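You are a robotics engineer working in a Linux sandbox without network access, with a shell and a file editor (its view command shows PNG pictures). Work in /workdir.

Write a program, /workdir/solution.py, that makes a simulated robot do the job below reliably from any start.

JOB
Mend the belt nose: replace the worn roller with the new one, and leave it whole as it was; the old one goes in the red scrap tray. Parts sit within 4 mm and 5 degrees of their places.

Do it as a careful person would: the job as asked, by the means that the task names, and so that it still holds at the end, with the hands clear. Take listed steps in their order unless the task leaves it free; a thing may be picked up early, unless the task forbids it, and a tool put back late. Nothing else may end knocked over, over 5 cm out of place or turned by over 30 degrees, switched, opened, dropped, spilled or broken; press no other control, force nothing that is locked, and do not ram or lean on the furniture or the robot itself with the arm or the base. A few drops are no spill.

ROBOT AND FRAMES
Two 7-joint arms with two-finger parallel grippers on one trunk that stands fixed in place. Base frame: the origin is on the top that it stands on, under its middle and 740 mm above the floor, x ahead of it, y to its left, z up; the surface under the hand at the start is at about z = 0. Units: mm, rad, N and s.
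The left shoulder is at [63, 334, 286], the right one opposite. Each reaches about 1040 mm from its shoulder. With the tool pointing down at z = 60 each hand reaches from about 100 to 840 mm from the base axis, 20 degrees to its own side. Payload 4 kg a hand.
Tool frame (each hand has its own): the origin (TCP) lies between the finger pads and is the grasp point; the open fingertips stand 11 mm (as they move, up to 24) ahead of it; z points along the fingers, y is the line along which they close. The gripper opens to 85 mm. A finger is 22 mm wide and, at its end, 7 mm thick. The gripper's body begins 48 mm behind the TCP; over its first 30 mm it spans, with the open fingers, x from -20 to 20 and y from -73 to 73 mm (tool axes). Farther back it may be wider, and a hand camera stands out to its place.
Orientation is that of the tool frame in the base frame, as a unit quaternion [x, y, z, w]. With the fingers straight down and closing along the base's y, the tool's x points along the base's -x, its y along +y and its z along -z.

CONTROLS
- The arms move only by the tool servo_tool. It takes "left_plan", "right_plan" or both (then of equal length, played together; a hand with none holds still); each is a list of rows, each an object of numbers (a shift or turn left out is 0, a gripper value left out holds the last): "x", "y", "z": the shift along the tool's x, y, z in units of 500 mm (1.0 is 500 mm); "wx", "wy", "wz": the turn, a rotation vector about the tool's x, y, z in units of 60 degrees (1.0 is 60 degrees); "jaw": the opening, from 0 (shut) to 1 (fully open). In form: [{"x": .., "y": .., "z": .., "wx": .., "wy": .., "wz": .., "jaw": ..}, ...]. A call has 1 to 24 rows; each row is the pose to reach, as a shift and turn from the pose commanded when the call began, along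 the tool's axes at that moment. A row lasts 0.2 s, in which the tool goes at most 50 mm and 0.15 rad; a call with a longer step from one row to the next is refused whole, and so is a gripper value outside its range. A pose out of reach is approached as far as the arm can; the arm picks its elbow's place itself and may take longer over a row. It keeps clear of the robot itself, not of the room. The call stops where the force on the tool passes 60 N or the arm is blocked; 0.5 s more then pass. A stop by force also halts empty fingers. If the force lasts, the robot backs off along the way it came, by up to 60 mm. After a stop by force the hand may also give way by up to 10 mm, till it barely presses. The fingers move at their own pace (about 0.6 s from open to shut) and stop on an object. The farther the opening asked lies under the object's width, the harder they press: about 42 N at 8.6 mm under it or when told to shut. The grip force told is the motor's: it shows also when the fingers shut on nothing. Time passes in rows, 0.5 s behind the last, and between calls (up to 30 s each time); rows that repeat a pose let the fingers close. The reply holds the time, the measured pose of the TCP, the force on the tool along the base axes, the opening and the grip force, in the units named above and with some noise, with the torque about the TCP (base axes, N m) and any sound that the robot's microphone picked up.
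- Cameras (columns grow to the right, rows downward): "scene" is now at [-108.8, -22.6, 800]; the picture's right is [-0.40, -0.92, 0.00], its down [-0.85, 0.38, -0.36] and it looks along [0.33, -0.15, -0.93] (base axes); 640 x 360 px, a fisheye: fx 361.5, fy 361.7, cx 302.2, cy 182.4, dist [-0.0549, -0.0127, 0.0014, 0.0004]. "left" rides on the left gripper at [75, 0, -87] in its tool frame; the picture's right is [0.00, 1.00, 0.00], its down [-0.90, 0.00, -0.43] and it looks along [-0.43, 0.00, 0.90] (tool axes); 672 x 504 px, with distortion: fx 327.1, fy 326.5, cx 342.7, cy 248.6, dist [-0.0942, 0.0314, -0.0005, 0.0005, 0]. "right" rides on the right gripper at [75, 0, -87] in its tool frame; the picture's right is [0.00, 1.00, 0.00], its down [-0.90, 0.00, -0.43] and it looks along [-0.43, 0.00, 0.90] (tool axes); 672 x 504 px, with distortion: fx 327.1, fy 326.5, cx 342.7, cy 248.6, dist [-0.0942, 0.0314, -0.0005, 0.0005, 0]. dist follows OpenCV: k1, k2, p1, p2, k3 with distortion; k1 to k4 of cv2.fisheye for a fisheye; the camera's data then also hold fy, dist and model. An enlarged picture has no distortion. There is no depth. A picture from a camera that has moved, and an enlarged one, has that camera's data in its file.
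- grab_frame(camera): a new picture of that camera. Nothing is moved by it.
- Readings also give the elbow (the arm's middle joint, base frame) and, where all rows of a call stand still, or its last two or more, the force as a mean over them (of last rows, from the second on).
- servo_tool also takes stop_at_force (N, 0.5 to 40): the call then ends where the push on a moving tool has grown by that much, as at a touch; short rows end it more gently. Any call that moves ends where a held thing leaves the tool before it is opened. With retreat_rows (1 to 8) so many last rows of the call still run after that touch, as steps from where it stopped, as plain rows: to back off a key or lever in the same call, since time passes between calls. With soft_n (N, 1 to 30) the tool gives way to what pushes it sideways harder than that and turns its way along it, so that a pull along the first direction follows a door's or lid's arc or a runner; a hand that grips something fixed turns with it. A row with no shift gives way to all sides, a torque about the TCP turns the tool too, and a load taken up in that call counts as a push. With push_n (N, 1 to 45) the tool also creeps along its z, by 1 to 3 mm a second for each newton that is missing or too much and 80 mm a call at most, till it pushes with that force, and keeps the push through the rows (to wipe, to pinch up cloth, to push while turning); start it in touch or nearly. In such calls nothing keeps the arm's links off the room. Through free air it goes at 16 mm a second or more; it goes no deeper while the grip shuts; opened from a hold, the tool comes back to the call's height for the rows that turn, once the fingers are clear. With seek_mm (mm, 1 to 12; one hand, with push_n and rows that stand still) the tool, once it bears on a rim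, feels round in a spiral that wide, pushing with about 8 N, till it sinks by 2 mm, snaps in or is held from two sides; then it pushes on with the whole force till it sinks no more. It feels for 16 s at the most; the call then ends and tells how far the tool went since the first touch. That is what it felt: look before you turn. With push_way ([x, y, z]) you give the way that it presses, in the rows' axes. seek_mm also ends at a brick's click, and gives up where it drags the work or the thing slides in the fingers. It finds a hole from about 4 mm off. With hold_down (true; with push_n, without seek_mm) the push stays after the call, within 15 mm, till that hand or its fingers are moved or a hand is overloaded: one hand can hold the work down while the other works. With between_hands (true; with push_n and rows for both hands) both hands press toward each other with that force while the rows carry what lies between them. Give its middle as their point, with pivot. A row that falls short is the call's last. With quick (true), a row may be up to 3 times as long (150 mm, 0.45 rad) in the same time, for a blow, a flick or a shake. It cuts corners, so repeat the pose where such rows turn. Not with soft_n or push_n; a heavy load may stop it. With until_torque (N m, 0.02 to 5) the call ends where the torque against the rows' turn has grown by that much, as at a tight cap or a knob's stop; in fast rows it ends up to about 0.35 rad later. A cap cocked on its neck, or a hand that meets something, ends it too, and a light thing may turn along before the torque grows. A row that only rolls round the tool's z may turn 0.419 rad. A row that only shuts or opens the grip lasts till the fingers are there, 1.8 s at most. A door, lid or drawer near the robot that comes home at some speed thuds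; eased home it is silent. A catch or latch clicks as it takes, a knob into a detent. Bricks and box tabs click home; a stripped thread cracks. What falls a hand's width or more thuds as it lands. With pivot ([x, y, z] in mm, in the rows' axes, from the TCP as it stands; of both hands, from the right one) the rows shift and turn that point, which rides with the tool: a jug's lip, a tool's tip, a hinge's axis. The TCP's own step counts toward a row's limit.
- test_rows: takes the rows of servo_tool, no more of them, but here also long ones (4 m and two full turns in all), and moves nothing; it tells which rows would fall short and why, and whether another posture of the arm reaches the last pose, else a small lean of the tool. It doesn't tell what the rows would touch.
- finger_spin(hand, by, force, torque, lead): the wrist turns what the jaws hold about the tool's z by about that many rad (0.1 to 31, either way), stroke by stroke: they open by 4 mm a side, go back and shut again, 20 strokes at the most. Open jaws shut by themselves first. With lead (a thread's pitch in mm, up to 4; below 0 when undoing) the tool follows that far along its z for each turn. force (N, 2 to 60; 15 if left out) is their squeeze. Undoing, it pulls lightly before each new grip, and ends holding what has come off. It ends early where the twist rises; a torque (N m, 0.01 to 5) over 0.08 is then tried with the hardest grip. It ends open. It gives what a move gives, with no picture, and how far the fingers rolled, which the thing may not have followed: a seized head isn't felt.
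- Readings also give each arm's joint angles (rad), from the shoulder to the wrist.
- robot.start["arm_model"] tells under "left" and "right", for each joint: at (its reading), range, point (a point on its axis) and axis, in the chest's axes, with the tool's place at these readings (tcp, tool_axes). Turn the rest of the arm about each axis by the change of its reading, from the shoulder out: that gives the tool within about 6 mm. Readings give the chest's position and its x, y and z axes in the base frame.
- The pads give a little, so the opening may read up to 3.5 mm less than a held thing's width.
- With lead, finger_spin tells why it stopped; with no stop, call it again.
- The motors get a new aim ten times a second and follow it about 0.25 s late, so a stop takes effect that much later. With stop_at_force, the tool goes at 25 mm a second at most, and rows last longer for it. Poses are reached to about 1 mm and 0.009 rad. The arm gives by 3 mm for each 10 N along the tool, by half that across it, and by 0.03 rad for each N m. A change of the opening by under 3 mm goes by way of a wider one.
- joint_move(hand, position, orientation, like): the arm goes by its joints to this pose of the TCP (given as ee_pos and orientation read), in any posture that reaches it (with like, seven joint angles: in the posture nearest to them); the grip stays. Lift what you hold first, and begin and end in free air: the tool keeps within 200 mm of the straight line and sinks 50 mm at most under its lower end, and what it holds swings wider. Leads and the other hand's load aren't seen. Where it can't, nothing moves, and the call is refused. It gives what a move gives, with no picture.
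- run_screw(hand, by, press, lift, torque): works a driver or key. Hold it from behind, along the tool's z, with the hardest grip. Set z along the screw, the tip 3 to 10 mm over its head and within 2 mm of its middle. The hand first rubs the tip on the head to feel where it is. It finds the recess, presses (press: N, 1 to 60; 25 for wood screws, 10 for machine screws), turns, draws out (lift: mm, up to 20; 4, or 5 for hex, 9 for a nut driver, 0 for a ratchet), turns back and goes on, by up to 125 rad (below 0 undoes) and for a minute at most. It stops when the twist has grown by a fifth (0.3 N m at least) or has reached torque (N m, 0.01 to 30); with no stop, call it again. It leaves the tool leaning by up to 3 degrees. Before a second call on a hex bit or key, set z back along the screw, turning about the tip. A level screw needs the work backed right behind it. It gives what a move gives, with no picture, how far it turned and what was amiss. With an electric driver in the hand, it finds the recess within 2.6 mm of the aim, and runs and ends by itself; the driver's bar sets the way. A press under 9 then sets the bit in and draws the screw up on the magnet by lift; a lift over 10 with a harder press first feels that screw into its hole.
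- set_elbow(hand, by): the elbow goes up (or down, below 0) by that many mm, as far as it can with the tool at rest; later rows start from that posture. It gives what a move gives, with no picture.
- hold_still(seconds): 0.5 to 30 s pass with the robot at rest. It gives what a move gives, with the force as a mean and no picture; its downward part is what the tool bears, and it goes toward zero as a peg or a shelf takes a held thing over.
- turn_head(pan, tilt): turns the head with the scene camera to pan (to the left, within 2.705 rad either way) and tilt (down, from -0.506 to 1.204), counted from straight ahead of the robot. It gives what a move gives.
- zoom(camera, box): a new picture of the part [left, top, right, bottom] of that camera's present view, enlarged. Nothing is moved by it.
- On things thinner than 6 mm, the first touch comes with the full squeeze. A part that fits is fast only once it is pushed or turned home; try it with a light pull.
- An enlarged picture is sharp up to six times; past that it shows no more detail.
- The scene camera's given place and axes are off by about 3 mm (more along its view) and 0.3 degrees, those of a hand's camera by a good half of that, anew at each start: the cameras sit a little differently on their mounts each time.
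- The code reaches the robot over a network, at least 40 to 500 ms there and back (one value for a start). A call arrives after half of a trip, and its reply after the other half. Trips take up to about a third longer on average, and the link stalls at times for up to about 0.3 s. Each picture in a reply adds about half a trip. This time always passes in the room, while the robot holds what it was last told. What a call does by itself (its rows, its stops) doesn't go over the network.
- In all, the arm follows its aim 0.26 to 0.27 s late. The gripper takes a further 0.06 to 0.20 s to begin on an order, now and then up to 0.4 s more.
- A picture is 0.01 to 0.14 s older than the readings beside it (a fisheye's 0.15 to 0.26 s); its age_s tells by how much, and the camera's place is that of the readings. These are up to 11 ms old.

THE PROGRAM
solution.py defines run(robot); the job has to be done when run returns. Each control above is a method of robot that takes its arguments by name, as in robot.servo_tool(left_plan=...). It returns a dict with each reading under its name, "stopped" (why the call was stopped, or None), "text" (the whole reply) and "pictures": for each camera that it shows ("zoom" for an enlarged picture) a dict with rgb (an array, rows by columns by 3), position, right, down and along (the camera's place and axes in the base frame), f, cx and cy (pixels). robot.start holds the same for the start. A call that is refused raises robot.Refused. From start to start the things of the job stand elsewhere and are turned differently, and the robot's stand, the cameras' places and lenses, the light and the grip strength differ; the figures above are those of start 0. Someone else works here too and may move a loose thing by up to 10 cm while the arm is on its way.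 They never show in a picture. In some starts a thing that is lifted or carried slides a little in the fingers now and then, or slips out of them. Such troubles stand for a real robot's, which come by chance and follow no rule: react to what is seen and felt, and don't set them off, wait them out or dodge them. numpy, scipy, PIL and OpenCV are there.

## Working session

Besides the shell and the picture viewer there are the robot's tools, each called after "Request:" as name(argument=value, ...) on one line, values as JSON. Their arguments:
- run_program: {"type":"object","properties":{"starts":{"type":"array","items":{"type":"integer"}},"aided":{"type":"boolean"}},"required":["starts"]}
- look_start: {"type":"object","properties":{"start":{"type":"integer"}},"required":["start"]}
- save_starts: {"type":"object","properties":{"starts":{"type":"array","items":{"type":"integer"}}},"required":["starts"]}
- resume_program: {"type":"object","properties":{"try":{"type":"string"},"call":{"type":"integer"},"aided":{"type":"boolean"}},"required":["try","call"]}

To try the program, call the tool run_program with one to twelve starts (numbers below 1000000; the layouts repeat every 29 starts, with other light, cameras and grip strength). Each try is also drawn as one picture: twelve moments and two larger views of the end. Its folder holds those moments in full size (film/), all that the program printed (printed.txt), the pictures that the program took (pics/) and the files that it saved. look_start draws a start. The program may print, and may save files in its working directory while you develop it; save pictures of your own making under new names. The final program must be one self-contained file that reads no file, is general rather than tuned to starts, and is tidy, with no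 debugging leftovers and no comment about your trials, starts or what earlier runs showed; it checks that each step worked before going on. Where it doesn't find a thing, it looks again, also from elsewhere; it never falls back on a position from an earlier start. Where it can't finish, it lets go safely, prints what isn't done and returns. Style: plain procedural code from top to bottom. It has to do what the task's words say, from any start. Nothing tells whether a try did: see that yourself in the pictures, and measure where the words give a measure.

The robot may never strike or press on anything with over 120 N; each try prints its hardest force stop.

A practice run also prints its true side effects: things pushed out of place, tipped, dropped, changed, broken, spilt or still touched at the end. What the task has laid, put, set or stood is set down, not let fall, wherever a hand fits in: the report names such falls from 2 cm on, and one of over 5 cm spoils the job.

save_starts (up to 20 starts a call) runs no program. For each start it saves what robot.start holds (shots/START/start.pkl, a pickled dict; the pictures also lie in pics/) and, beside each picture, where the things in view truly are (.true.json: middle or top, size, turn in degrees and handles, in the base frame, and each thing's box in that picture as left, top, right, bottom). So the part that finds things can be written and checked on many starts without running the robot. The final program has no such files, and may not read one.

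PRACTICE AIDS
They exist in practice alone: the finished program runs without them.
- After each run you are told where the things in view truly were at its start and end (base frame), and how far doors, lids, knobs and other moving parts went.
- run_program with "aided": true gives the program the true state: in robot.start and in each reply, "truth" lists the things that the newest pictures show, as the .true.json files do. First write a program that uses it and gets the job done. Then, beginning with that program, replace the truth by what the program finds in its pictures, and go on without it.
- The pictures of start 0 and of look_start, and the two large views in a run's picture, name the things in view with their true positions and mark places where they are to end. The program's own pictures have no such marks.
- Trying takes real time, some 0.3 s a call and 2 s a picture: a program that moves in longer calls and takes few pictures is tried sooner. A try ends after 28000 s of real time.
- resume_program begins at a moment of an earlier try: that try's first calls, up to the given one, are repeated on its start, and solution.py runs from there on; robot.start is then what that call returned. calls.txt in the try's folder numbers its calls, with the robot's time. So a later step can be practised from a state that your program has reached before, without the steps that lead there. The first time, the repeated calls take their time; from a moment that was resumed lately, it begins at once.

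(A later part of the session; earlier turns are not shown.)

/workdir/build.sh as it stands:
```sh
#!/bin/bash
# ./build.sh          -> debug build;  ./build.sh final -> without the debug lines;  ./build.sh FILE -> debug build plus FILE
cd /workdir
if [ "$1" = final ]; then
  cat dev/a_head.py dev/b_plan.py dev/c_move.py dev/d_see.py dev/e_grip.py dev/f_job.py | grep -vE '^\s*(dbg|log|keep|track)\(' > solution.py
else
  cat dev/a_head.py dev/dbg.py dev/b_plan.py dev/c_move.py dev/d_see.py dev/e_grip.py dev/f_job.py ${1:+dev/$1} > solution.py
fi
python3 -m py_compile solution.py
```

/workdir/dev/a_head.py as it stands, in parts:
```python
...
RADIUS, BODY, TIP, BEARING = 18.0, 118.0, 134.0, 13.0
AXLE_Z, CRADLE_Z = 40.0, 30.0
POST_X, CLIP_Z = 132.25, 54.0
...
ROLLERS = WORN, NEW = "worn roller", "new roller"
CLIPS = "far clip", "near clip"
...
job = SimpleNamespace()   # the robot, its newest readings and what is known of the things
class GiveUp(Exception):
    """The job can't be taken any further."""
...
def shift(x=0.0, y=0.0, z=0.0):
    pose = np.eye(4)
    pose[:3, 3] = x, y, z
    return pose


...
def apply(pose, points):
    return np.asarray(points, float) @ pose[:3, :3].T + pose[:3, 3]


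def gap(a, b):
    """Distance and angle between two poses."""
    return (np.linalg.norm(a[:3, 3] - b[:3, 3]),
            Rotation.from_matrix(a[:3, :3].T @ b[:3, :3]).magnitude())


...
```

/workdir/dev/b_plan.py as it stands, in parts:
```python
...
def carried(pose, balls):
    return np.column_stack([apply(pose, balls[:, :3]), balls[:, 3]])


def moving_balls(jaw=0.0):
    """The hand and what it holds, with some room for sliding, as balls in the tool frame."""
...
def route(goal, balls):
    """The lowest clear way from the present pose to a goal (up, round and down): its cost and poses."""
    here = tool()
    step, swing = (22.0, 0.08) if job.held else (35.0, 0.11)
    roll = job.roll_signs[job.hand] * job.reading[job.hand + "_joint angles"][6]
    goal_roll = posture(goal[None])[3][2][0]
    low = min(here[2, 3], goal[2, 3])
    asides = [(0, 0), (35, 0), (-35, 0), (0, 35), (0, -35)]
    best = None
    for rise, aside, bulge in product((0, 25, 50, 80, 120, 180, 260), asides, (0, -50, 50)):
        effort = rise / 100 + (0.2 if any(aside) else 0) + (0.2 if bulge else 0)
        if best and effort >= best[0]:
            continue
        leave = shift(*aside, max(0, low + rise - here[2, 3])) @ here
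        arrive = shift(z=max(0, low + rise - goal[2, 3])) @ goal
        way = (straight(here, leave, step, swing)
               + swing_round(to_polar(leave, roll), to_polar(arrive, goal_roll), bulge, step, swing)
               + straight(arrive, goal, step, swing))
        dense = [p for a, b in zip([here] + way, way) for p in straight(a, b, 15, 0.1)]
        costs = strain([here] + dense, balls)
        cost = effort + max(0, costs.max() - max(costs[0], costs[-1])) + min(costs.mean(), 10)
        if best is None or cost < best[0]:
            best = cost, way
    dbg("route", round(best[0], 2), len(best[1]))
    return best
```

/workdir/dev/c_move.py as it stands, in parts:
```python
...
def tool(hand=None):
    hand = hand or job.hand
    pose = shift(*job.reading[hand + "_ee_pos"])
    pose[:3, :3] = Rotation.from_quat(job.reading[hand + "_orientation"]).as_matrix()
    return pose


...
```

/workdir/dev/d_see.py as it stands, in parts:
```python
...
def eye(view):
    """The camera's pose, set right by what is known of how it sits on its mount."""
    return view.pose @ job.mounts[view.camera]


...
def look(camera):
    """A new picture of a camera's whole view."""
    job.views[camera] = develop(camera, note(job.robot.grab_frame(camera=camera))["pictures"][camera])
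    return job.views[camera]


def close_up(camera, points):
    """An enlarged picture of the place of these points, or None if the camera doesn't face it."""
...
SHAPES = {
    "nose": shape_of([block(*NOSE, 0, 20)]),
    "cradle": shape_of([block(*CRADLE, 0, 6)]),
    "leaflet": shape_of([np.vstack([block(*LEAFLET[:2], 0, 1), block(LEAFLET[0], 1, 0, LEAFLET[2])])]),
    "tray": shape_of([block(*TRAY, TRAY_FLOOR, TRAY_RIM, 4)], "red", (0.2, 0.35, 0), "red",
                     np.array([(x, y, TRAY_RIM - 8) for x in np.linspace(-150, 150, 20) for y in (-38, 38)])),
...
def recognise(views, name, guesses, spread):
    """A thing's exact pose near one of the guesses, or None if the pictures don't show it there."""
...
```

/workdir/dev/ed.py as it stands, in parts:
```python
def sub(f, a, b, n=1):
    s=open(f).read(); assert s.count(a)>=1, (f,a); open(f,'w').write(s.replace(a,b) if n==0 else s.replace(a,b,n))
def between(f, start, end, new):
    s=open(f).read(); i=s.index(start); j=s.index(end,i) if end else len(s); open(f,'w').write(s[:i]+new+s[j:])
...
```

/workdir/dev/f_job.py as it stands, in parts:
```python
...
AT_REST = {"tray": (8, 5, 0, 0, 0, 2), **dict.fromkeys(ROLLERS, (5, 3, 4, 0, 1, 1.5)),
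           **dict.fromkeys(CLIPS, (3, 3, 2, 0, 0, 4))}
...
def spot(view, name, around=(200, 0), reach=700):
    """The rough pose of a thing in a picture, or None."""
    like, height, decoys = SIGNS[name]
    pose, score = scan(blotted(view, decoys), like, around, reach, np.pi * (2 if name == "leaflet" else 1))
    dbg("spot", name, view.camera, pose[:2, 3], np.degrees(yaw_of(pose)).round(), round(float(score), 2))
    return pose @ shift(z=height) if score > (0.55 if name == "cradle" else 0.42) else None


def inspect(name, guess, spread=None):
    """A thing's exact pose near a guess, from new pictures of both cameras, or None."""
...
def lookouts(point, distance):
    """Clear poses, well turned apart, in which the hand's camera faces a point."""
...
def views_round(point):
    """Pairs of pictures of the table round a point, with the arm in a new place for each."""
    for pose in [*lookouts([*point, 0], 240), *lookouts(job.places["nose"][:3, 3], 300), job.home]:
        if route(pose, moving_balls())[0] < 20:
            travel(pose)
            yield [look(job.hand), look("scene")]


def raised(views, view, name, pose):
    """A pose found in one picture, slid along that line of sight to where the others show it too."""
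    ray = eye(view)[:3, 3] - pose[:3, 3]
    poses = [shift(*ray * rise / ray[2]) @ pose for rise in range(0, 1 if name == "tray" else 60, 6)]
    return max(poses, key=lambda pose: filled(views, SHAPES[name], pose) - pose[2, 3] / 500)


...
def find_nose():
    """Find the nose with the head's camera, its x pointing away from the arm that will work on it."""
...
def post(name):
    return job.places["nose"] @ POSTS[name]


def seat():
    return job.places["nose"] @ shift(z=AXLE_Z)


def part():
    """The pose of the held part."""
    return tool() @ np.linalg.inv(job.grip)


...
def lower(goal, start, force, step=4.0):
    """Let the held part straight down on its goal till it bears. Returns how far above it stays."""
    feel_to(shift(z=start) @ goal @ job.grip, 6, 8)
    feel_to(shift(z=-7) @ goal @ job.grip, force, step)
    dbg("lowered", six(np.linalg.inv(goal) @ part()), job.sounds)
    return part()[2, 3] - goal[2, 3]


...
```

```bash
cd /workdir && cat dev/e_grip.py dev/f_job.py
```

```text
# ---------------------------------------------------------------- choosing grips and spots

LEANS = np.radians(np.arange(-36, 37, 4))


def holds(name):
    """Ways to hold a part, as the tool's pose in the part's frame, and what each is worth avoiding."""
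    if name in ROLLERS:
        return zip(*[(shift(x) @ FINGERS_DOWN @ turn(y=lean) @ shift(z=-depth),
                      (lean / 0.6) ** 2 + (depth / 12) ** 2 + (x / 9) ** 2)
                     for lean in LEANS for depth in (3, 7, 11, 15, 18) for x in (0, -20, 20)])
    heights = TAB[2] + 2.5 + fingertip(2 * TAB[1]) * np.cos(LEANS) + 11 * np.abs(np.sin(LEANS))
    return zip(*[(flip @ shift((26 - height) * np.tan(lean), 0, height) @ FINGERS_DOWN @ turn(y=lean), (lean / 0.6) ** 2)
                 for lean, height in zip(LEANS, heights) for flip in (np.eye(4), HALF_TURN)])


def likenesses(name):
    """Turns that leave a part looking the same, and what each is worth avoiding."""
    if name in CLIPS:
        return [np.eye(4), HALF_TURN], [0, 3]
    return zip(*[(flip @ turn(x=roll), (roll / 0.5) ** 2)
                 for roll in np.radians(np.arange(-24, 25, 4)) for flip in (np.eye(4), HALF_TURN)])


def open_width(name):
    return ROLLER_OPENING if name in ROLLERS else CLIP_OPENING


def reaches(name, pose, grips):
    """For each grip and likeness: the part's pose, the cost of holding it there, the wrist's roll."""
    turns, extra = (np.array(column) for column in likenesses(name))
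    tools = (pose @ turns @ np.array(grips)[:, None]).reshape(-1, 4, 4)
    shut = hand_balls(2 * (RADIUS if name in ROLLERS else TAB[1]))
    balls = np.vstack([hand_balls(open_width(name)), shut[shut[:, 2] > 10]])
    return (pose @ turns, strain(tools, balls, name).reshape(len(grips), -1) + extra,
            posture(tools)[3][2].reshape(len(grips), -1))


def plan_grip(name, goal):
    """The part's pose and the grip on it that suit both its place and its goal."""
    grips, extra = holds(name)
    (poses, here, roll_here), (_, there, roll_there) = (reaches(name, pose, grips) for pose in (job.places[name], goal))
    cost = (np.array(extra)[:, None, None] + (here + (roll_here / 6) ** 2)[:, :, None] + there[:, None, :]
            + ((roll_here[:, :, None] - roll_there[:, None, :]) / 2.5) ** 2)
    grip, likeness, _ = np.unravel_index(np.argmin(cost), cost.shape)
    dbg('grip', name, 'hold', grips[grip][:3, 3], np.degrees(np.arcsin(grips[grip][0, 2])).round(), 'like', likeness, _, here[grip, likeness].round(2), there[grip, _].round(2), cost.min().round(2))
    if cost.min() > 60:
        raise GiveUp(f"the hand can't get at the {name}")
    return poses[likeness], grips[grip]


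def plan_release(goal):
    """The goal of the held part, turned the way that suits the grip."""
    poses, cost, roll = reaches(job.held, goal, [job.grip])
    return poses[np.argmin(cost + ((roll - posture(tool()[None])[3][2]) / 2.5) ** 2)]


def parking(taken):
    """A bare spot on the table, away from those taken, where the hand can stand up the held clip."""
    here = tool() @ np.linalg.inv(job.grip)
    grid = np.stack(np.meshgrid(*(here[k, 3] + np.arange(-450, 451, 5) for k in (0, 1)), [0]), axis=-1)[:, :, 0]
    bare = sample(job.survey, "bare", project(job.survey, grid)) > 0.5
    spots = grid[::4, ::4][cv2.distanceTransform(np.uint8(bare), cv2.DIST_L2, 3)[::4, ::4] * 5 > 35]
    room = np.min([distance_to(solid, spots + 10 * UP) for solid in solids() + [(t, 0, 40) for t in taken]], axis=0)
    away = np.linalg.norm(spots - here[:3, 3], axis=1) / 100 + (np.maximum(0, 65 - room) / 12) ** 2
    near, yaws = np.argsort(away)[:400], np.radians(np.arange(0, 360, 20))
    poses = np.array([placed(*spots[k], yaw) for k in near for yaw in yaws])
    twist = posture(poses @ job.grip)[3][2] - posture(tool()[None])[3][2]
    cost = strain(poses @ job.grip, hand_balls(CLIP_OPENING)) + np.repeat(away[near], len(yaws)) + (twist / 1.5) ** 2
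    options = [(50, None)]
    while len(options) < 8 and cost.min() < min(total for total, _ in options):
        pose = poses[np.argmin(cost)]
        options.append((cost.min() + route(shift(z=45) @ pose @ job.grip, moving_balls())[0], pose))
        dbg("park", pose[:2, 3], cost.min().round(2), options[-1][0].round(2))
        cost[np.linalg.norm(poses[:, :3, 3] - pose[:3, 3], axis=1) < 80] = np.inf
    spot = min(options, key=lambda option: option[0])[1]
    if spot is None:
        raise GiveUp("there is no room to set a clip down")
    return spot


# ---------------------------------------------------------------- finding things

# For each thing: how it looks from above, the height of its frame, and what could be taken for it.
SIGNS = {"nose": (like_nose, 0, ()),
         "leaflet": (like_leaflet, 0, ()),
         "tray": (like_tray, 0, ()),
         "cradle": (like_cradle, 0, ("nose", "tray", "leaflet", NEW)),
         WORN: (like_worn_roller, RADIUS + 6, ("leaflet",)),
         NEW: (like_new_roller, RADIUS + 6, ("leaflet",)),
         CLIPS[0]: (like_clip, 0, ("leaflet", CLIPS[1])),
         CLIPS[1]: (like_clip, 0, ("leaflet", CLIPS[0]))}

# How far a thing may be from where it is thought to be, in mm and degrees.
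AT_REST = {"tray": (8, 5, 0, 0, 0, 2), **dict.fromkeys(ROLLERS, (5, 3, 4, 0, 1, 1.5)),
           **dict.fromkeys(CLIPS, (3, 3, 2, 0, 0, 4))}
IN_HAND = {**dict.fromkeys(ROLLERS, (5, 0.5, 3, 0, 3.5, 0.3)), **dict.fromkeys(CLIPS, (3, 0.5, 3, 0.3, 5, 0.3))}


def spot(view, name, around=(200, 0), reach=700):
    """The rough pose of a thing in a picture, or None."""
    like, height, decoys = SIGNS[name]
    pose, score = scan(blotted(view, decoys), like, around, reach, np.pi * (2 if name == "leaflet" else 1))
    dbg("spot", name, view.camera, pose[:2, 3], np.degrees(yaw_of(pose)).round(), round(float(score), 2))
    return pose @ shift(z=height) if score > (0.55 if name == "cradle" else 0.42) else None


def inspect(name, guess, spread=None):
    """A thing's exact pose near a guess, from new pictures of both cameras, or None."""
    corners = apply(guess, SHAPES[name].corners)
    views = [close_up("scene", corners), close_up(job.hand, corners) if name in CLIPS else look(job.hand)]
    for view in filter(None, views):
        if job.held not in (None, name):
            view.robot = np.vstack([view.robot, carried(tool(), moving_balls())])
    return recognise(views, name, guess, spread or AT_REST[name])


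def lookouts(point, distance):
    """Clear poses, well turned apart, in which the hand's camera faces a point."""
    poses = np.array([placed(*point, yaw) @ turn(y=lean) @ FINGERS_DOWN @ shift(z=-distance)
                      for yaw in np.radians(np.arange(0, 360, 15)) for lean in (0, -0.25, 0.25, -0.5, 0.5)])
    roll = posture(poses)[3][2]
    cost = strain(poses, moving_balls()) + 5 * (1 + poses[:, 2, 2]) + (roll / 4) ** 2
    chosen = []
    for k in np.argsort(cost):
        if cost[k] < 4 and all(abs(roll[k] - roll[other]) > 1.4 for other in chosen):
            chosen.append(k)
    return poses[sorted(chosen, key=lambda k: roll[k])]


def views_round(point):
    """Pairs of pictures of the table round a point, with the arm in a new place for each."""
    for pose in [*lookouts([*point, 0], 240), *lookouts(job.places["nose"][:3, 3], 300), job.home]:
        if route(pose, moving_balls())[0] < 20:
            travel(pose)
            yield [look(job.hand), look("scene")]


def raised(views, view, name, pose):
    """A pose found in one picture, slid along that line of sight to where the others show it too."""
    ray = eye(view)[:3, 3] - pose[:3, 3]
    poses = [shift(*ray * rise / ray[2]) @ pose for rise in range(0, 1 if name == "tray" else 60, 6)]
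    return max(poses, key=lambda pose: filled(views, SHAPES[name], pose) - pose[2, 3] / 500)


def find(name, around, first=()):
    """Look for a thing, in given pictures first and then from elsewhere, and note its place."""
    for views in chain([first], views_round(around)):
        for view in views:
            pose = spot(view, name, *(() if view.camera == "scene" else (tool()[:2, 3], 300)))
            if pose is not None and (pose := inspect(name, raised(views, view, name, pose))) is not None:
                job.places[name] = pose
                return
    raise GiveUp(f"the {name} can't be found")


def check_place(name):
    """See whether a thing is still where it was, and find it if it isn't. True if it was."""
    pose = inspect(name, job.places[name])
    if pose is None:
        find(name, job.places.pop(name)[:2, 3])
    else:
        job.places[name] = pose
    return pose is not None


def find_nose():
    """Find the nose with the head's camera, its x pointing away from the arm that will work on it."""
    for pan in (0.0, -0.6, 0.6):
        note(job.robot.turn_head(pan=pan, tilt=1.2))
        job.survey = look("scene")
        nose = spot(job.survey, "nose")
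        if nose is not None:
            job.places["nose"] = nose
            choose_arm()
            if np.dot(nose[:2, 0], nose[:2, 3] - job.shoulder[:2]) < 0:
                job.places["nose"] = nose @ HALF_TURN
            return
    raise GiveUp("the belt nose can't be found")


def sight_clip(camera, name, sightings):
    """Add a sighting of a seated clip and bring the nose and the cameras in line with it."""
    view = close_up(camera, apply(post(name), SHAPES[name].corners))
    pose = recognise([view], name, post(name), (5, 5, 2, 0, 0, 2))
    if pose is not None:
        sightings.append((view, name, np.linalg.inv(eye(view)) @ pose))
        calibrate(sightings)
    job.places.update({WORN: seat(), **{clip: post(clip) for clip in CLIPS}})


def survey():
    """Find all the things; then gauge the nose from close by, with the hand turned several ways."""
    find_nose()
    sightings = []
    for name in CLIPS:
        sight_clip("scene", name, sightings)
    if (leaflet := spot(job.survey, "leaflet")) is not None:
        job.places["leaflet"] = leaflet
    for name in ("tray", NEW):
        find(name, seat()[:2, 3], [job.survey])
    cradle = spot(job.survey, "cradle", job.places[NEW][:2, 3], 250)
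    job.places["cradle"] = placed(*job.places[NEW][:2, 3], 0, yaw_of(job.places[NEW])) if cradle is None else cradle
    rough = job.places["nose"]
    for name in reversed(CLIPS):
        for pose in lookouts(post(name)[:3, 3] + 17 * UP, 75):
            travel(pose, CLIP_OPENING)
            sight_clip(job.hand, name, sightings)
        if not any(view.camera == job.hand and seen == name for view, seen, _ in sightings):
            raise GiveUp(f"the {name} isn't on its post")
    for name in {"leaflet", "tray", "cradle", NEW} & set(job.places):
        job.places[name] = job.places["nose"] @ np.linalg.inv(rough) @ job.places[name]


# ---------------------------------------------------------------- handling parts

def post(name):
    return job.places["nose"] @ POSTS[name]


def seat():
    return job.places["nose"] @ shift(z=AXLE_Z)


def part():
    """The pose of the held part."""
    return tool() @ np.linalg.inv(job.grip)


def fetch(name, goal):
    """Grip a part so that it can be put at its goal, and lift it out."""
    for _ in range(5):
        pose, grip = plan_grip(name, goal)
        travel(pose @ grip @ shift(z=-45), open_width(name))
        if not check_place(name):
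            continue
        pose, grip = plan_grip(name, goal)
        if gap(tool(), pose @ grip @ shift(z=-45))[0] > 5 or gap(tool(), pose @ grip)[1] > 0.15:
            travel(pose @ grip @ shift(z=-45))
        touched = feel_to(pose @ grip, 5)
        if gap(tool(), pose @ grip)[0] < 8:
            move(shift(z=4) @ tool() if touched else pose @ grip)
            set_jaw(0)
            if holding(name):
                job.held, job.grip = name, grip
                in_nose = name in ROLLERS and pose[2, 3] > CRADLE_Z + 5
                if not feel_to(shift(z=45 if in_nose else 20) @ tool(), 25, 6):
                    return
        release(name)
    raise GiveUp(f"the {name} can't be picked up")


def release(name):
    job.held = None
    set_jaw(open_width(name))
    move(tool() @ shift(z=-45))


def bring(goal, above):
    """Carry the held part over its goal and see how it lies in the fingers. Returns the goal as it will lie."""
    goal = plan_release(goal)
    travel(shift(z=above) @ goal @ job.grip)
    pose = inspect(job.held, part(), IN_HAND[job.held])
    if pose is None:
        pose = inspect(job.held, part(), [2.5 * spread for spread in IN_HAND[job.held]])
    if pose is not None:
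        job.grip = np.linalg.inv(pose) @ tool()
    return goal


def lower(goal, start, force, step=4.0):
    """Let the held part straight down on its goal till it bears. Returns how far above it stays."""
    feel_to(shift(z=start) @ goal @ job.grip, 6, 8)
    feel_to(shift(z=-7) @ goal @ job.grip, force, step)
    dbg("lowered", six(np.linalg.inv(goal) @ part()), job.sounds)
    return part()[2, 3] - goal[2, 3]


def transfer(name, goal, put):
    """Take a part to its goal; if it is lost on the way or doesn't end there, pick it up again."""
    for _ in range(4):
        try:
            fetch(name, goal)
            if put(name):
                return
        except Lost:
            dbg("LOST", name)
            where = part()[:2, 3]
            release(name)
            del job.places[name]
            find(name, where)
    raise GiveUp(f"the {name} can't be put in its place")


def leave(name, goal):
    """Let go of a part. Returns where it then lies, in the frame of its goal."""
    job.places[name] = goal
    release(name)
    check_place(name)
    return np.linalg.inv(goal) @ job.places[name]


def park_clip(name):
    taken = []
    for _ in range(3):
        taken.append(parking(taken))
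        goal = bring(taken[-1], 45)
        if lower(goal, 12, 3, 3) < 5:
            leave(name, goal)
            return True
        move(shift(z=30) @ tool())
    raise GiveUp("there is no room to set a clip down")


def tray_bed():
    return job.places["tray"] @ shift(z=TRAY_FLOOR + RADIUS)


def scrap_roller(name):
    for _ in range(4):
        bring(tray_bed(), 55)
        if not check_place("tray"):
            continue
        if lower(plan_release(tray_bed()), 35, 6) < 6:
            leave(name, tray_bed())
            check_place("tray")
            ends = apply(np.linalg.inv(tray_bed()) @ job.places[name], [(-BODY, 0, 0), (BODY, 0, 0)])
            return (np.abs(ends) < (TRAY[0] - 10, TRAY[1] - 12, 12)).all()
        move(shift(z=30) @ tool())
    raise GiveUp(f"the {name} won't go into the tray")


def seat_roller(name):
    """If an end catches on a post, it is pushed up in the fingers: aim farther from that post."""
    nudge, slope = 0.0, None
    for _ in range(5):
        goal = bring(seat(), 55)
        if slope is not None:
            nudge -= 2.0 * np.sign((part()[2, 0] - slope) * np.dot(part()[:2, 0], seat()[:2, 0]))
        goal, slope = shift(*nudge * seat()[:3, 0]) @ goal, 0.0
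        if lower(goal, 40, 10, 3) < 6:
            return (np.abs(leave(name, seat())[:3, 3]) < 5).all()
        move(shift(z=30) @ tool())
    raise GiveUp(f"the {name} won't go into the nose")


def snap_clip(name):
    for _ in range(4):
        goal = bring(post(name), 25)
        job.sounds.clear()
        height = lower(goal, 13, 16, 2)
        if not heard("snap"):
            play([tool()], push_n=22, seek_mm=4, push_way=(-UP @ tool()[:3, :3]).tolist())
            height = part()[2, 3] - goal[2, 3]
        if heard("snap") or height < 1.5:
            offset = leave(name, post(name))[:3, 3]
            return np.linalg.norm(offset) < (5 if heard("snap") else 2)
        move(shift(z=20) @ tool())
    raise GiveUp(f"the {name} won't snap on")


def let_go():
    """Set down what is held, where it came from if the way there is clear."""
    name = job.held
    with suppress(GiveUp, Lost, job.robot.Refused):
        bring(job.places[name], 45)
    with suppress(Lost, job.robot.Refused):
        feel_to(shift(z=-tool()[2, 3]) @ tool(), 6)
    release(name)


# ---------------------------------------------------------------- the job

def begin(robot):
    job.robot, job.reading, job.sounds = robot, robot.start, []
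    job.hand = job.held = None
    job.places, job.cast = {}, {}
    read_build()
    job.mounts = {camera: np.eye(4) for camera in robot.start["pictures"]}
    job.views = {camera: develop(camera, picture) for camera, picture in robot.start["pictures"].items()}
    job.seats = {hand: np.linalg.inv(tool(hand)) @ job.views[hand].pose for hand in job.shoulders}
    track(robot.start)


def run(robot):
    begin(robot)
    to_do = ["take the clips off", "put the worn roller in the tray", "fit the new roller", "put the clips back on"]
    try:
        survey()
        for name in CLIPS:
            transfer(name, post(name), park_clip)
        to_do.pop(0)
        transfer(WORN, tray_bed(), scrap_roller)
        to_do.pop(0)
        transfer(NEW, seat(), seat_roller)
        to_do.pop(0)
        for name in reversed(CLIPS):
            transfer(name, post(name), snap_clip)
        to_do.pop(0)
    except (GiveUp, robot.Refused) as reason:
        print(f"Stopped: {reason}. Not done: {'; '.join(to_do)}.")
        if job.held:
            let_go()
    if job.hand:
        with suppress(GiveUp, robot.Refused):
            travel(job.home)
    if not to_do:
        print("The belt nose is mended and the worn roller is in the scrap tray.")
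```

```bash
cd /workdir && cat dev/off.py dev/show.py dev/refit.py dev/ed.py lg.sh show.sh mont.py; ls runs shots; ls runs/014*; ls /tmp/*.py
```

```text
import sys,glob,time; sys.path.insert(0,'/workdir'); sys.path.insert(0,'/workdir/dev')
from pic import load, Image, json; from mont import mont
exec(open('/workdir/dev/a_head.py').read()+open('/workdir/dev/b_plan.py').read()+open('/workdir/dev/d_see.py').read())
np.set_printoptions(precision=1,suppress=True,linewidth=190)
job.cast={}; job.mounts={c:np.eye(4) for c in('scene','left','right')}
def dbg(*a): pass
def keep(*a,**k): pass
job.held=None
RB=[np.array([[0,0,-5000,1.]])]
def robot_balls(): return RB[0]
CAM=shift(75,0,-87); CAM[:3,:3]=np.array([[0,1,0],[-.902,0,-.431],[-.431,0,.902]]).T
def hview(f,w):
    v=develop(f.split('_')[-1].split('.')[0],load(f)); T=v.pose@np.linalg.inv(CAM); b=hand_balls(w); v.robot=np.column_stack([apply(T,b[:,:3]),b[:,3]]); v.tool=T; return v
def draw(v,shape,poses,sc=2,crop=None):
    im=cv2.resize(v.lens['rgb'],None,fx=sc,fy=sc,interpolation=cv2.INTER_CUBIC)
    for pose,col in zip(poses,((0,255,0),(0,128,255),(255,0,255))):
        _,s,o=outline(v,shape,np.linalg.inv(eye(v))@pose)
        for a,b in zip(s,o): cv2.circle(im,tuple(np.int32((a+.5)*sc*16-8)),16,col,-1,cv2.LINE_AA,4)
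    im=Image.fromarray(im)
    if crop:
        c=(project(v,poses[0][:3,3]+[0,0,10])*sc).astype(int); im=im.crop((c[0]-crop*sc,c[1]-crop*sc,c[0]+crop*sc,c[1]+crop*sc))
    return im
import pickle
def looks(run,pat='*'):
    for f in sorted(glob.glob(f'/workdir/runs/{run}/look{pat}.pkl')):
        d=pickle.load(open(f,'rb')); vs=[]
        for s in d['views']:
            rgb=cv2.imdecode(s['lens']['rgb'],1); p={**s['lens'],'rgb':rgb if run.startswith('011') else rgb[...,::-1].copy()}; job.cast[s['camera']]=s['cast']; RB[0]=s['robot']; vs.append(develop(s['camera'],p))
        job.mounts=d['mounts']; job.places=d.get('places',{}); d['views']=vs; d['file']=f.split('runs/')[1]; yield SimpleNamespace(**d)
def tpose(L,name,near):
    ts=[t for t in L.truth if t['name']==('keeper clip' if 'clip' in name else name)]
    t=min(ts,key=lambda t:np.linalg.norm(near[:3,3]-t['centre'])); c=t['centre']
    if 'clip' in name: return placed(*c[:2],c[2]-17,yaw_of(near)+wrap(np.radians(t['yaw']+90)-yaw_of(near),np.pi))
    return placed(*c,yaw_of(near)+wrap(np.radians(t['yaw'])-yaw_of(near),np.pi))
def err(T,m):
    e=np.linalg.inv(T)@m; return np.append(e[:3,3],np.degrees(Rotation.from_matrix(e[:3,:3]).as_rotvec()))
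exec(open('/workdir/dev/off.py').read())
# show.py RUN n1,n2,.. [layer] 
ims=[];lab=[]
for spec in sys.argv[1].split('+'):
  run,ns=spec.split(':')
  for n in ns.split(','):
    for L in looks(run+'*',f'{int(n):02d}_*'):
        for v in L.views:
            S=SHAPES.get(getattr(L,'name',''))
            ims.append(draw(v,S,[L.pose],1) if S else Image.fromarray(v.lens['rgb'])); lab.append(n+L.tag)
            for lay in sys.argv[2:]:
                ims.append(Image.fromarray(np.uint8(v.layers[getattr(S,lay,lay)].clip(0,1)*255)).convert('RGB')); lab.append(lay)
mont(ims,'/tmp/m1.png',4,420,lab)
exec(open('/workdir/dev/off.py').read())
src=open('/workdir/dev/dbg.py').read(); exec(src[src.index('def true_pose'):src.index('def keep')]); exec(src[src.index('def six'):src.index('def dbg')])
np.set_printoptions(precision=1,suppress=True,linewidth=190)
for run in sys.argv[1].split('+'):
  for L in looks(run+'*',sys.argv[2]):
    if not hasattr(L,'pose'): continue
    S=SHAPES[L.name]
    if L.held and L.held!=L.name:
        for v in L.views: v.robot=np.vstack([v.robot,carried(L.tool,np.array([(x,0,13,26) for x in np.linspace(-124,124,11)]))])
    m,sup=measure(L.views,S,L.guess,L.spread); T=true_pose(L.truth,L.name,m); f=filled(L.views,S,m)
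    print(L.file[4:-4].replace('start','').replace('look',''),'H' if L.held==L.name else ' ',six(np.linalg.inv(T)@m)[[0,1,2,4,5]] if T is not None else six(np.linalg.inv(L.guess)@m),(sup[:3]*100).astype(int),round(f,2),'' if (sup[:3]>=S.needed).all() and f>.6 else 'REJ')
def sub(f, a, b, n=1):
    s=open(f).read(); assert s.count(a)>=1, (f,a); open(f,'w').write(s.replace(a,b) if n==0 else s.replace(a,b,n))
def between(f, start, end, new):
    s=open(f).read(); i=s.index(start); j=s.index(end,i) if end else len(s); open(f,'w').write(s[:i]+new+s[j:])
A,B,C,D,E,F=['/workdir/dev/'+n+'.py' for n in ('a_head','b_plan','c_move','d_see','e_grip','f_job')]
#!/bin/bash
sed -e "s/'stop_at_force'/sf/" -e 's/  */ /g' -e 's/\[ /[/g' -e 's/\. / /g' -e 's/\.\]/]/g' runs/$1*/log.txt | sed -n "${2:-1},${3:-9999}p" | cut -c1-${4:-200}
#!/bin/bash
# compact log view: show.sh RUN from to
sed -e 's/stopped in row \([0-9]*\) (.* hand): the force on the tool changed.*/TOUCH\1/' -e "s/'stop_at_force'/sf/" -e 's/ q \[[^]]*\]//' -e 's/, / /g' runs/$1*/printed.txt | sed -n "${2:-1},${3:-9999}p" | cut -c1-${4:-190}
import sys
from PIL import Image, ImageDraw
def mont(files,out,cols=3,w=640,labels=None):
    ims=[Image.open(f).convert('RGB') if isinstance(f,str) else f for f in files]
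    ims=[i.resize((w,int(i.height*w/i.width)),Image.LANCZOS) for i in ims]
    h=max(i.height for i in ims)
    rows=(len(ims)+cols-1)//cols
    M=Image.new('RGB',(w*cols,h*rows))
    for k,i in enumerate(ims):
        d=ImageDraw.Draw(i); d.text((3,3),labels[k] if labels else (files[k] if isinstance(files[k],str) else str(k)),fill=(0,255,0))
        M.paste(i,((k%cols)*w,(k//cols)*h))
    M.save(out)
if __name__=='__main__':
    mont(sys.argv[4:],sys.argv[1],int(sys.argv[2]),int(sys.argv[3]))
runs:
001_start0
003_start4
004_start4
005_start4
006_start12
007_start4
008_start0
008_start1
008_start11
008_start2
008_start3
008_start5
009_start29
009_start30
009_start31
009_start32
009_start33
009_start34
009_start35
009_start36
009_start37
009_start38
009_start39
009_start40
010_start61
011_start61
012_start90
013_start87
013_start90
014_start87
014_start90
014_start98

shots:
0
1
10
11
12
13
14
2
3
4
5
6
7
8
9
runs/014_start87:
calls.txt
film
film.png
log.txt
look01_fit_far_clip.pkl
look02_fit_near_clip.pkl
look03_fit_tray.pkl
look04_fit_new_roller.pkl
look05_fit_near_clip.pkl
look06_fit_far_clip.pkl
look07_fit_far_clip.pkl
look08_fit_far_clip.pkl
look09_fit_far_clip.pkl
look10_fit_far_clip.pkl
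look11_fit_far_clip.pkl
look12_fit_near_clip.pkl
look13_fit_near_clip.pkl
look14_fit_near_clip.pkl
look15_fit_worn_roller.pkl
look16_fit_worn_roller.pkl
look17_fit_tray.pkl
look18_fit_worn_roller.pkl
look19_fit_tray.pkl
look20_fit_new_roller.pkl
look21_fit_new_roller.pkl
look22_fit_new_roller.pkl
look23_fit_new_roller.pkl
look24_fit_new_roller.pkl
look25_fit_new_roller.pkl
look26_fit_new_roller.pkl
look27_fit_new_roller.pkl
look28_fit_new_roller.pkl
look29_fit_new_roller.pkl
look30_fit_new_roller.pkl
look31_fit_new_roller.pkl
look32_fit_new_roller.pkl
look33_fit_new_roller.pkl
look34_fit_new_roller.pkl
pics
printed.txt
solution.py

runs/014_start90:
calls.txt
film
film.png
log.txt
look01_fit_far_clip.pkl
look02_fit_near_clip.pkl
look03_fit_tray.pkl
look04_fit_new_roller.pkl
look05_fit_near_clip.pkl
look06_fit_far_clip.pkl
look07_fit_far_clip.pkl
look08_fit_far_clip.pkl
look09_fit_far_clip.pkl
look10_fit_far_clip.pkl
look11_fit_far_clip.pkl
look12_fit_near_clip.pkl
look13_fit_near_clip.pkl
look14_fit_near_clip.pkl
look15_fit_worn_roller.pkl
look16_fit_worn_roller.pkl
look17_fit_tray.pkl
look18_fit_worn_roller.pkl
look19_fit_tray.pkl
look20_fit_new_roller.pkl
look21_fit_new_roller.pkl
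look22_fit_new_roller.pkl
look23_fit_near_clip.pkl
look24_fit_near_clip.pkl
look25_fit_near_clip.pkl
look26_fit_far_clip.pkl
look27_fit_far_clip.pkl
look28_fit_far_clip.pkl
pics
printed.txt
solution.py

runs/014_start98:
calls.txt
film
film.png
log.txt
look01_fit_far_clip.pkl
look02_fit_near_clip.pkl
look03_fit_tray.pkl
look04_fit_new_roller.pkl
look05_fit_new_roller.pkl
look06_fit_near_clip.pkl
look07_fit_far_clip.pkl
look08_fit_far_clip.pkl
look09_fit_far_clip.pkl
look10_fit_far_clip.pkl
look11_fit_far_clip.pkl
look12_fit_far_clip.pkl
look13_fit_near_clip.pkl
look14_fit_near_clip.pkl
look15_fit_near_clip.pkl
look16_fit_worn_roller.pkl
look17_fit_worn_roller.pkl
look18_fit_tray.pkl
look19_fit_worn_roller.pkl
look20_fit_tray.pkl
look21_fit_new_roller.pkl
look22_fit_new_roller.pkl
look23_fit_new_roller.pkl
look24_fit_new_roller.pkl
look25_fit_new_roller.pkl
look26_fit_new_roller.pkl
look27_fit_new_roller.pkl
look28_fit_new_roller.pkl
look29_fit_new_roller.pkl
look30_fit_new_roller.pkl
look31_fit_new_roller.pkl
look32_fit_new_roller.pkl
look33_fit_new_roller.pkl
look34_fit_new_roller.pkl
look35_fit_near_clip.pkl
look36_fit_near_clip.pkl
look37_fit_near_clip.pkl
look38_fit_far_clip.pkl
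look39_fit_far_clip.pkl
look40_fit_far_clip.pkl
pics
printed.txt
solution.py
/tmp/alt.py
/tmp/alt2.py
/tmp/t.py
/tmp/t1.py
/tmp/t2.py
/tmp/t3.py
/tmp/t4.py
/tmp/top.py
```

View /workdir/start0/pics/000_scene.png

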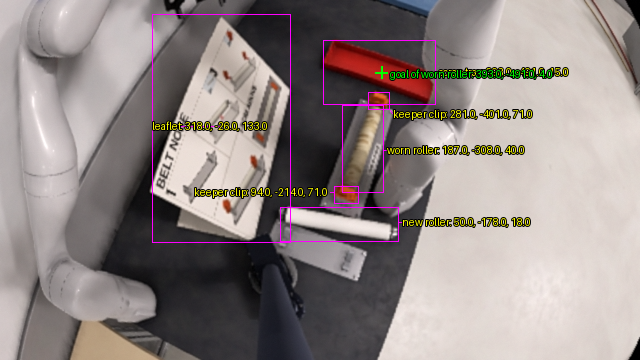

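```bash
cd /workdir && cat > /tmp/e1.py <<'EOF'
exec(open('/workdir/dev/ed.py').read())
sub(B,'min(costs.mean(), 10)','min(costs.sum() / 20, 10)')
between(F,'def inspect(','def lookouts(','''def inspect(name, guesses, spread):
    """A thing's exact pose near one of the guesses, from new pictures of both cameras, or None."""
    corners = np.vstack([apply(guess, SHAPES[name].corners) for guess in guesses])
    views = [close_up("scene", corners), close_up(job.hand, corners) if name in CLIPS else look(job.hand)]
    for view in filter(None, views):
        if job.held not in (None, name):
            view.robot = np.vstack([view.robot, carried(tool(), moving_balls())])
    return recognise(views, name, guesses, spread)


''')
between(F,'def raised(','def find_nose(','''def at_heights(view, pose, heights):
    """A pose found in a picture, slid along its line of sight to each of these heights."""
    ray = eye(view)[:3, 3] - pose[:3, 3]
    return [shift(*ray * (height - pose[2, 3]) / ray[2]) @ pose for height in heights]


def find(name, around, first=()):
    """Look for a thing, in given pictures first and then from elsewhere, and note its place."""
    for views in chain([first], views_round(around)):
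        for view in views:
            pose = spot(view, name, *(() if view.camera == "scene" else (tool()[:2, 3], 300)))
            if pose is not None:
                pose = inspect(name, at_heights(view, pose, HEIGHTS[name]), AT_REST[name])
            if pose is not None:
                job.places[name] = pose
                return
    raise GiveUp(f"the {name} can't be found")


def check_place(name):
    """See whether a thing is still where it was, and find it if it isn't. True if it was."""
    seated = name in ROLLERS and gap(job.places[name], seat())[0] < 5
    pose = inspect(name, [job.places[name]], IN_SEAT if seated else AT_REST[name])
    if pose is None:
        find(name, job.places.pop(name)[:2, 3])
    else:
        job.places[name] = pose
    return pose is not None


''')
sub(F,'''IN_HAND = {''','''IN_SEAT = 0, 1.5, 4, 0, 1.5, 0.5
IN_HAND = {''')
sub(F,'''# How far a thing may be''','''HEIGHTS = {"tray": (0,), **dict.fromkeys(ROLLERS, (RADIUS, CRADLE_Z, 44, 60)), **dict.fromkeys(CLIPS, (0, 6, 30, CLIP_Z))}

# How far a thing may be''')
sub(F,'recognise([view], name, post(name), (5, 5, 2, 0, 0, 2))','recognise([view], name, [post(name)], (5, 5, 2, 0, 0, 2))')
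sub(F,'inspect(job.held, part(), IN_HAND[job.held])','inspect(job.held, [part()], IN_HAND[job.held])')
sub(F,'inspect(job.held, part(), [2.5','inspect(job.held, [part()], [2.5')
sub(F,'if lower(goal, 40, 10, 3) < 6:','if lower(goal, 40, 10, 3) < 3:')
EOF
python3 /tmp/e1.py && ./build.sh && ./lg.sh 014_start98 1 40; cat /tmp/t3.py; cat /tmp/t4.py; cat /tmp/t1.py
```

```text
 # spot nose scene [188.4 305.7] 44.0 0.93
 # 1 fit far clip s d [3.3 0 1.2 0 0 0.2] sup [67 84 83] fill 1.0 ERR [-0.8 0.6 1.2 -0.8] [new [385 477 30] -45.0 0] [keep [281 401 71] -135.0 0] [keep [94 214 71] -135.0 0] [worn [187 308 40] -135.0 
 # cal [187.1 307.5] 44.23 [0.2 -0 0.5 0 0 0 ] [0 0 0 0 0 0]
 # 2 fit near clip s d [-3.5 -0.8 1.4 0 0 0.7] sup [76 92 87] fill 1.0 ERR [-1.5 -0.5 1.4 -0.1] 
 # cal [190.8 308.8] 45.01 [0.1 0.2 -1.1 0.1 -0 0 ] [0 0 0 0 0 0]
 # spot leaflet scene [500.8 145 ] 60.0 0.98
 # spot tray scene [254.9 225.4] 44.0 1.17
 # 3 fit tray sl d [0.6 -2.8 0 0 0 -0.8] sup [47 45 40] fill 0.98 ERR [2.3 -3.8 0 0.2] 
 # spot new roller scene [398 487.2] 136.0 0.51
 # 4 fit new roller sl d [-1.7 1.9 -3.8 0 -0.5 -0.7] sup [60 59 68] fill 0.97 ERR [-3.7 -14.5 -9.8 0.3] 
 # route 0.43 19
 # route 0.43 19
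t=15.8 [191.2 308.9 240.2] e=0.5/0.002 F [0 -1 -0.7] w 85.3 0.1 
 # spot new roller left [-1.8 193.4] 36.0 0.25
 # spot new roller scene [406.5 484.5] 136.0 0.38
 # route 0.0 17
 # route 0.0 17
t=22.5 [190.2 308.9 239.7] e=0.6/0.003 F [-0.3 -0.1 0.3] w 85.3 0.0 
 # spot new roller left [382.1 496.1] 136.0 0.3
 # spot new roller scene [-146.8 -226.7] 136.0 0.3
 # route 0.09 17
 # route 0.09 17
t=30.9 [190.6 308.6 239.8] e=0.4/0.006 F [0 0.3 1 ] w 85.3 0.1 
 # spot new roller left [399.7 484.8] 136.0 0.3
 # spot new roller scene [-146.8 -226.7] 136.0 0.3
 # route 0.1 31
 # route 0.1 31
t=38.6 [191 308.5 287.3] e=0.5/0.004 F [1.1 -0.3 0.2] w 85.3 0.0 
t=41.1 [190.8 309.6 300.5] e=0.9/0.005 F [-0.1 0 0.1] w 85.3 0.1 
 # spot new roller left [383 536.4] 92.0 0.34
 # spot new roller scene [408.5 472.5] 140.0 0.52
 # 5 fit new roller sl d [14.7 -7.1 -5.9 -0 -2.2 -4.7] sup [62 71 72] fill 0.84 ERR [-4.5 -19.2 -11.9 0.3] 
 # spot cradle scene [387.8 478.6] 136.0 0.19
 # route 0.0 26
t=50.6 [108.4 197.6 149.4] e=2.3/0.002 F [0.4 -0.2 0.1] w 35.6 0.1 
t=52.1 [102.8 195.8 143.7] e=1.8/0.006 F [-0.7 0.1 -0.3] w 35.6 0.0 
 # 6 fit near clip l d [1.2 -0.1 1.6 0 0 0.2] sup [77 84 95] fill 1.0 ERR [-0.2 -3.4 1.6 0.2] 
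 # cal [189.9 310.4] 45.12 [-0.4 0.3 -0.9 0.1 -0.1 -0.1] [-0.1 -0.7 1.4 0 -0 0 ]
 # route 0.0 31
t=58.5 [275.4 329.2 145.9] e=0.8/0.001 F [0.3 0.3 0.1] w 35.6 0.0 
exec(open('/workdir/dev/off.py').read())
src=open('/workdir/dev/dbg.py').read(); exec(src[src.index('def true_pose'):src.index('def keep')]); exec(src[src.index('def six'):src.index('def dbg')])
K={}
def keep(*a,**k): K.update(k)
exec(sys.argv[1])
S=SHAPES[NEW]; rng=np.random.default_rng(0); bad=0; t0=time.time(); n=0
for L in looks('014*','*new_roller'):
    T=true_pose(L.truth,NEW,L.pose); held=L.held==NEW
    if not held and abs(T[2,3]-40)<15 and T[2,3]>35: continue
    if L.time<20: continue
    e=six(np.linalg.inv(T)@L.pose); G=shift(*(T[:3,3]-L.pose[:3,3]))@L.pose; out=''
    sp=np.array((5, 0.5, 3, 0, 3.5, 0.3) if held else (5, 3, 4, 0, 1, 1.5))
    for k in range(3):
        recognise(L.views,NEW,[G@moved(sp*rng.uniform(-1,1,6)*[2.5,1,2,0,1,1])],sp); m,sup=K['pose'],K['support']; e=six(np.linalg.inv(T)@m)[:3]; out+=f' {e} {(sup[:3]*100).astype(int)} |'; bad+=abs(e[0])>2 or abs(e[1])>2 or abs(e[2])>3; n+=1
    print(L.file[9:19],'H' if held else ' ',out.replace('  ',' '))
print(bad,n,(time.time()-t0)/n)
exec(open('/workdir/dev/off.py').read())
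ims=[]
for run,n in (('014_start90',21),('014_start87',25),('014_start87',30),('014_start98',24),('014_start98',22),('014_start90',20)):
    L=next(looks(run,f'{n}_*')); v=L.views[0]; im=np.array(draw(v,SHAPES[NEW],[L.pose],1))
    b=carried(np.linalg.inv(eye(v)),v.robot); p=pixels(v,b[:,:3])
    for q,bb in zip(p,b):
        if bb[2]>50: cv2.circle(im,tuple(np.int32(q)),int(v.lens['f']*bb[3]/bb[2]),(255,0,255),1)
    ims.append(Image.fromarray(im))
mont(ims,'/tmp/m1.png',3,560)
exec(open('/workdir/dev/off.py').read())
ims=[];lab=[]
for L in list(looks('012*','09*'))+list(looks('012*','10*')):
    for v in L.views:
        ims.append(draw(v,SHAPES[L.name],[L.pose],1)); lab.append(L.tag)
        ims.append(Image.fromarray(np.uint8(v.layers['orange']*255)).convert('RGB')); lab.append('or')
        p=np.int32(project(v,apply(L.pose,SHAPES[L.name].core[::26])))
        c=v.lens['rgb'][p[:,1].clip(0,v.lens['rgb'].shape[0]-1),p[:,0].clip(0,v.lens['rgb'].shape[1]-1)]/job.cast[v.camera]
        print(v.camera,job.cast[v.camera].round(2).tolist(),c.round()[::3].tolist(),((c[:,1]-c[:,2])/(c[:,0]-c[:,2])).round(2).tolist())
mont(ims,'/tmp/m1.png',4,400,lab)
```

```bash
cd /workdir && python3 dev/show.py '014_start98:4,5,21,22' && ls shots/11 shots/11/pics runs/014_start98/pics | head -30
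```

```text
runs/014_start98/pics:
000_left.json
000_left.png
000_right.json
000_right.png
000_scene.json
000_scene.png
002_scene.json
002_scene.png
003_zoom.json
003_zoom.png
004_zoom.json
004_zoom.png
005_zoom.json
005_zoom.png
006_left.json
006_left.png
007_zoom.json
007_zoom.png
009_left.json
009_left.png
012_left.json
012_left.png
013_scene.json
013_scene.png
016_left.json
016_left.png
017_scene.json
017_scene.png
020_left.json
```

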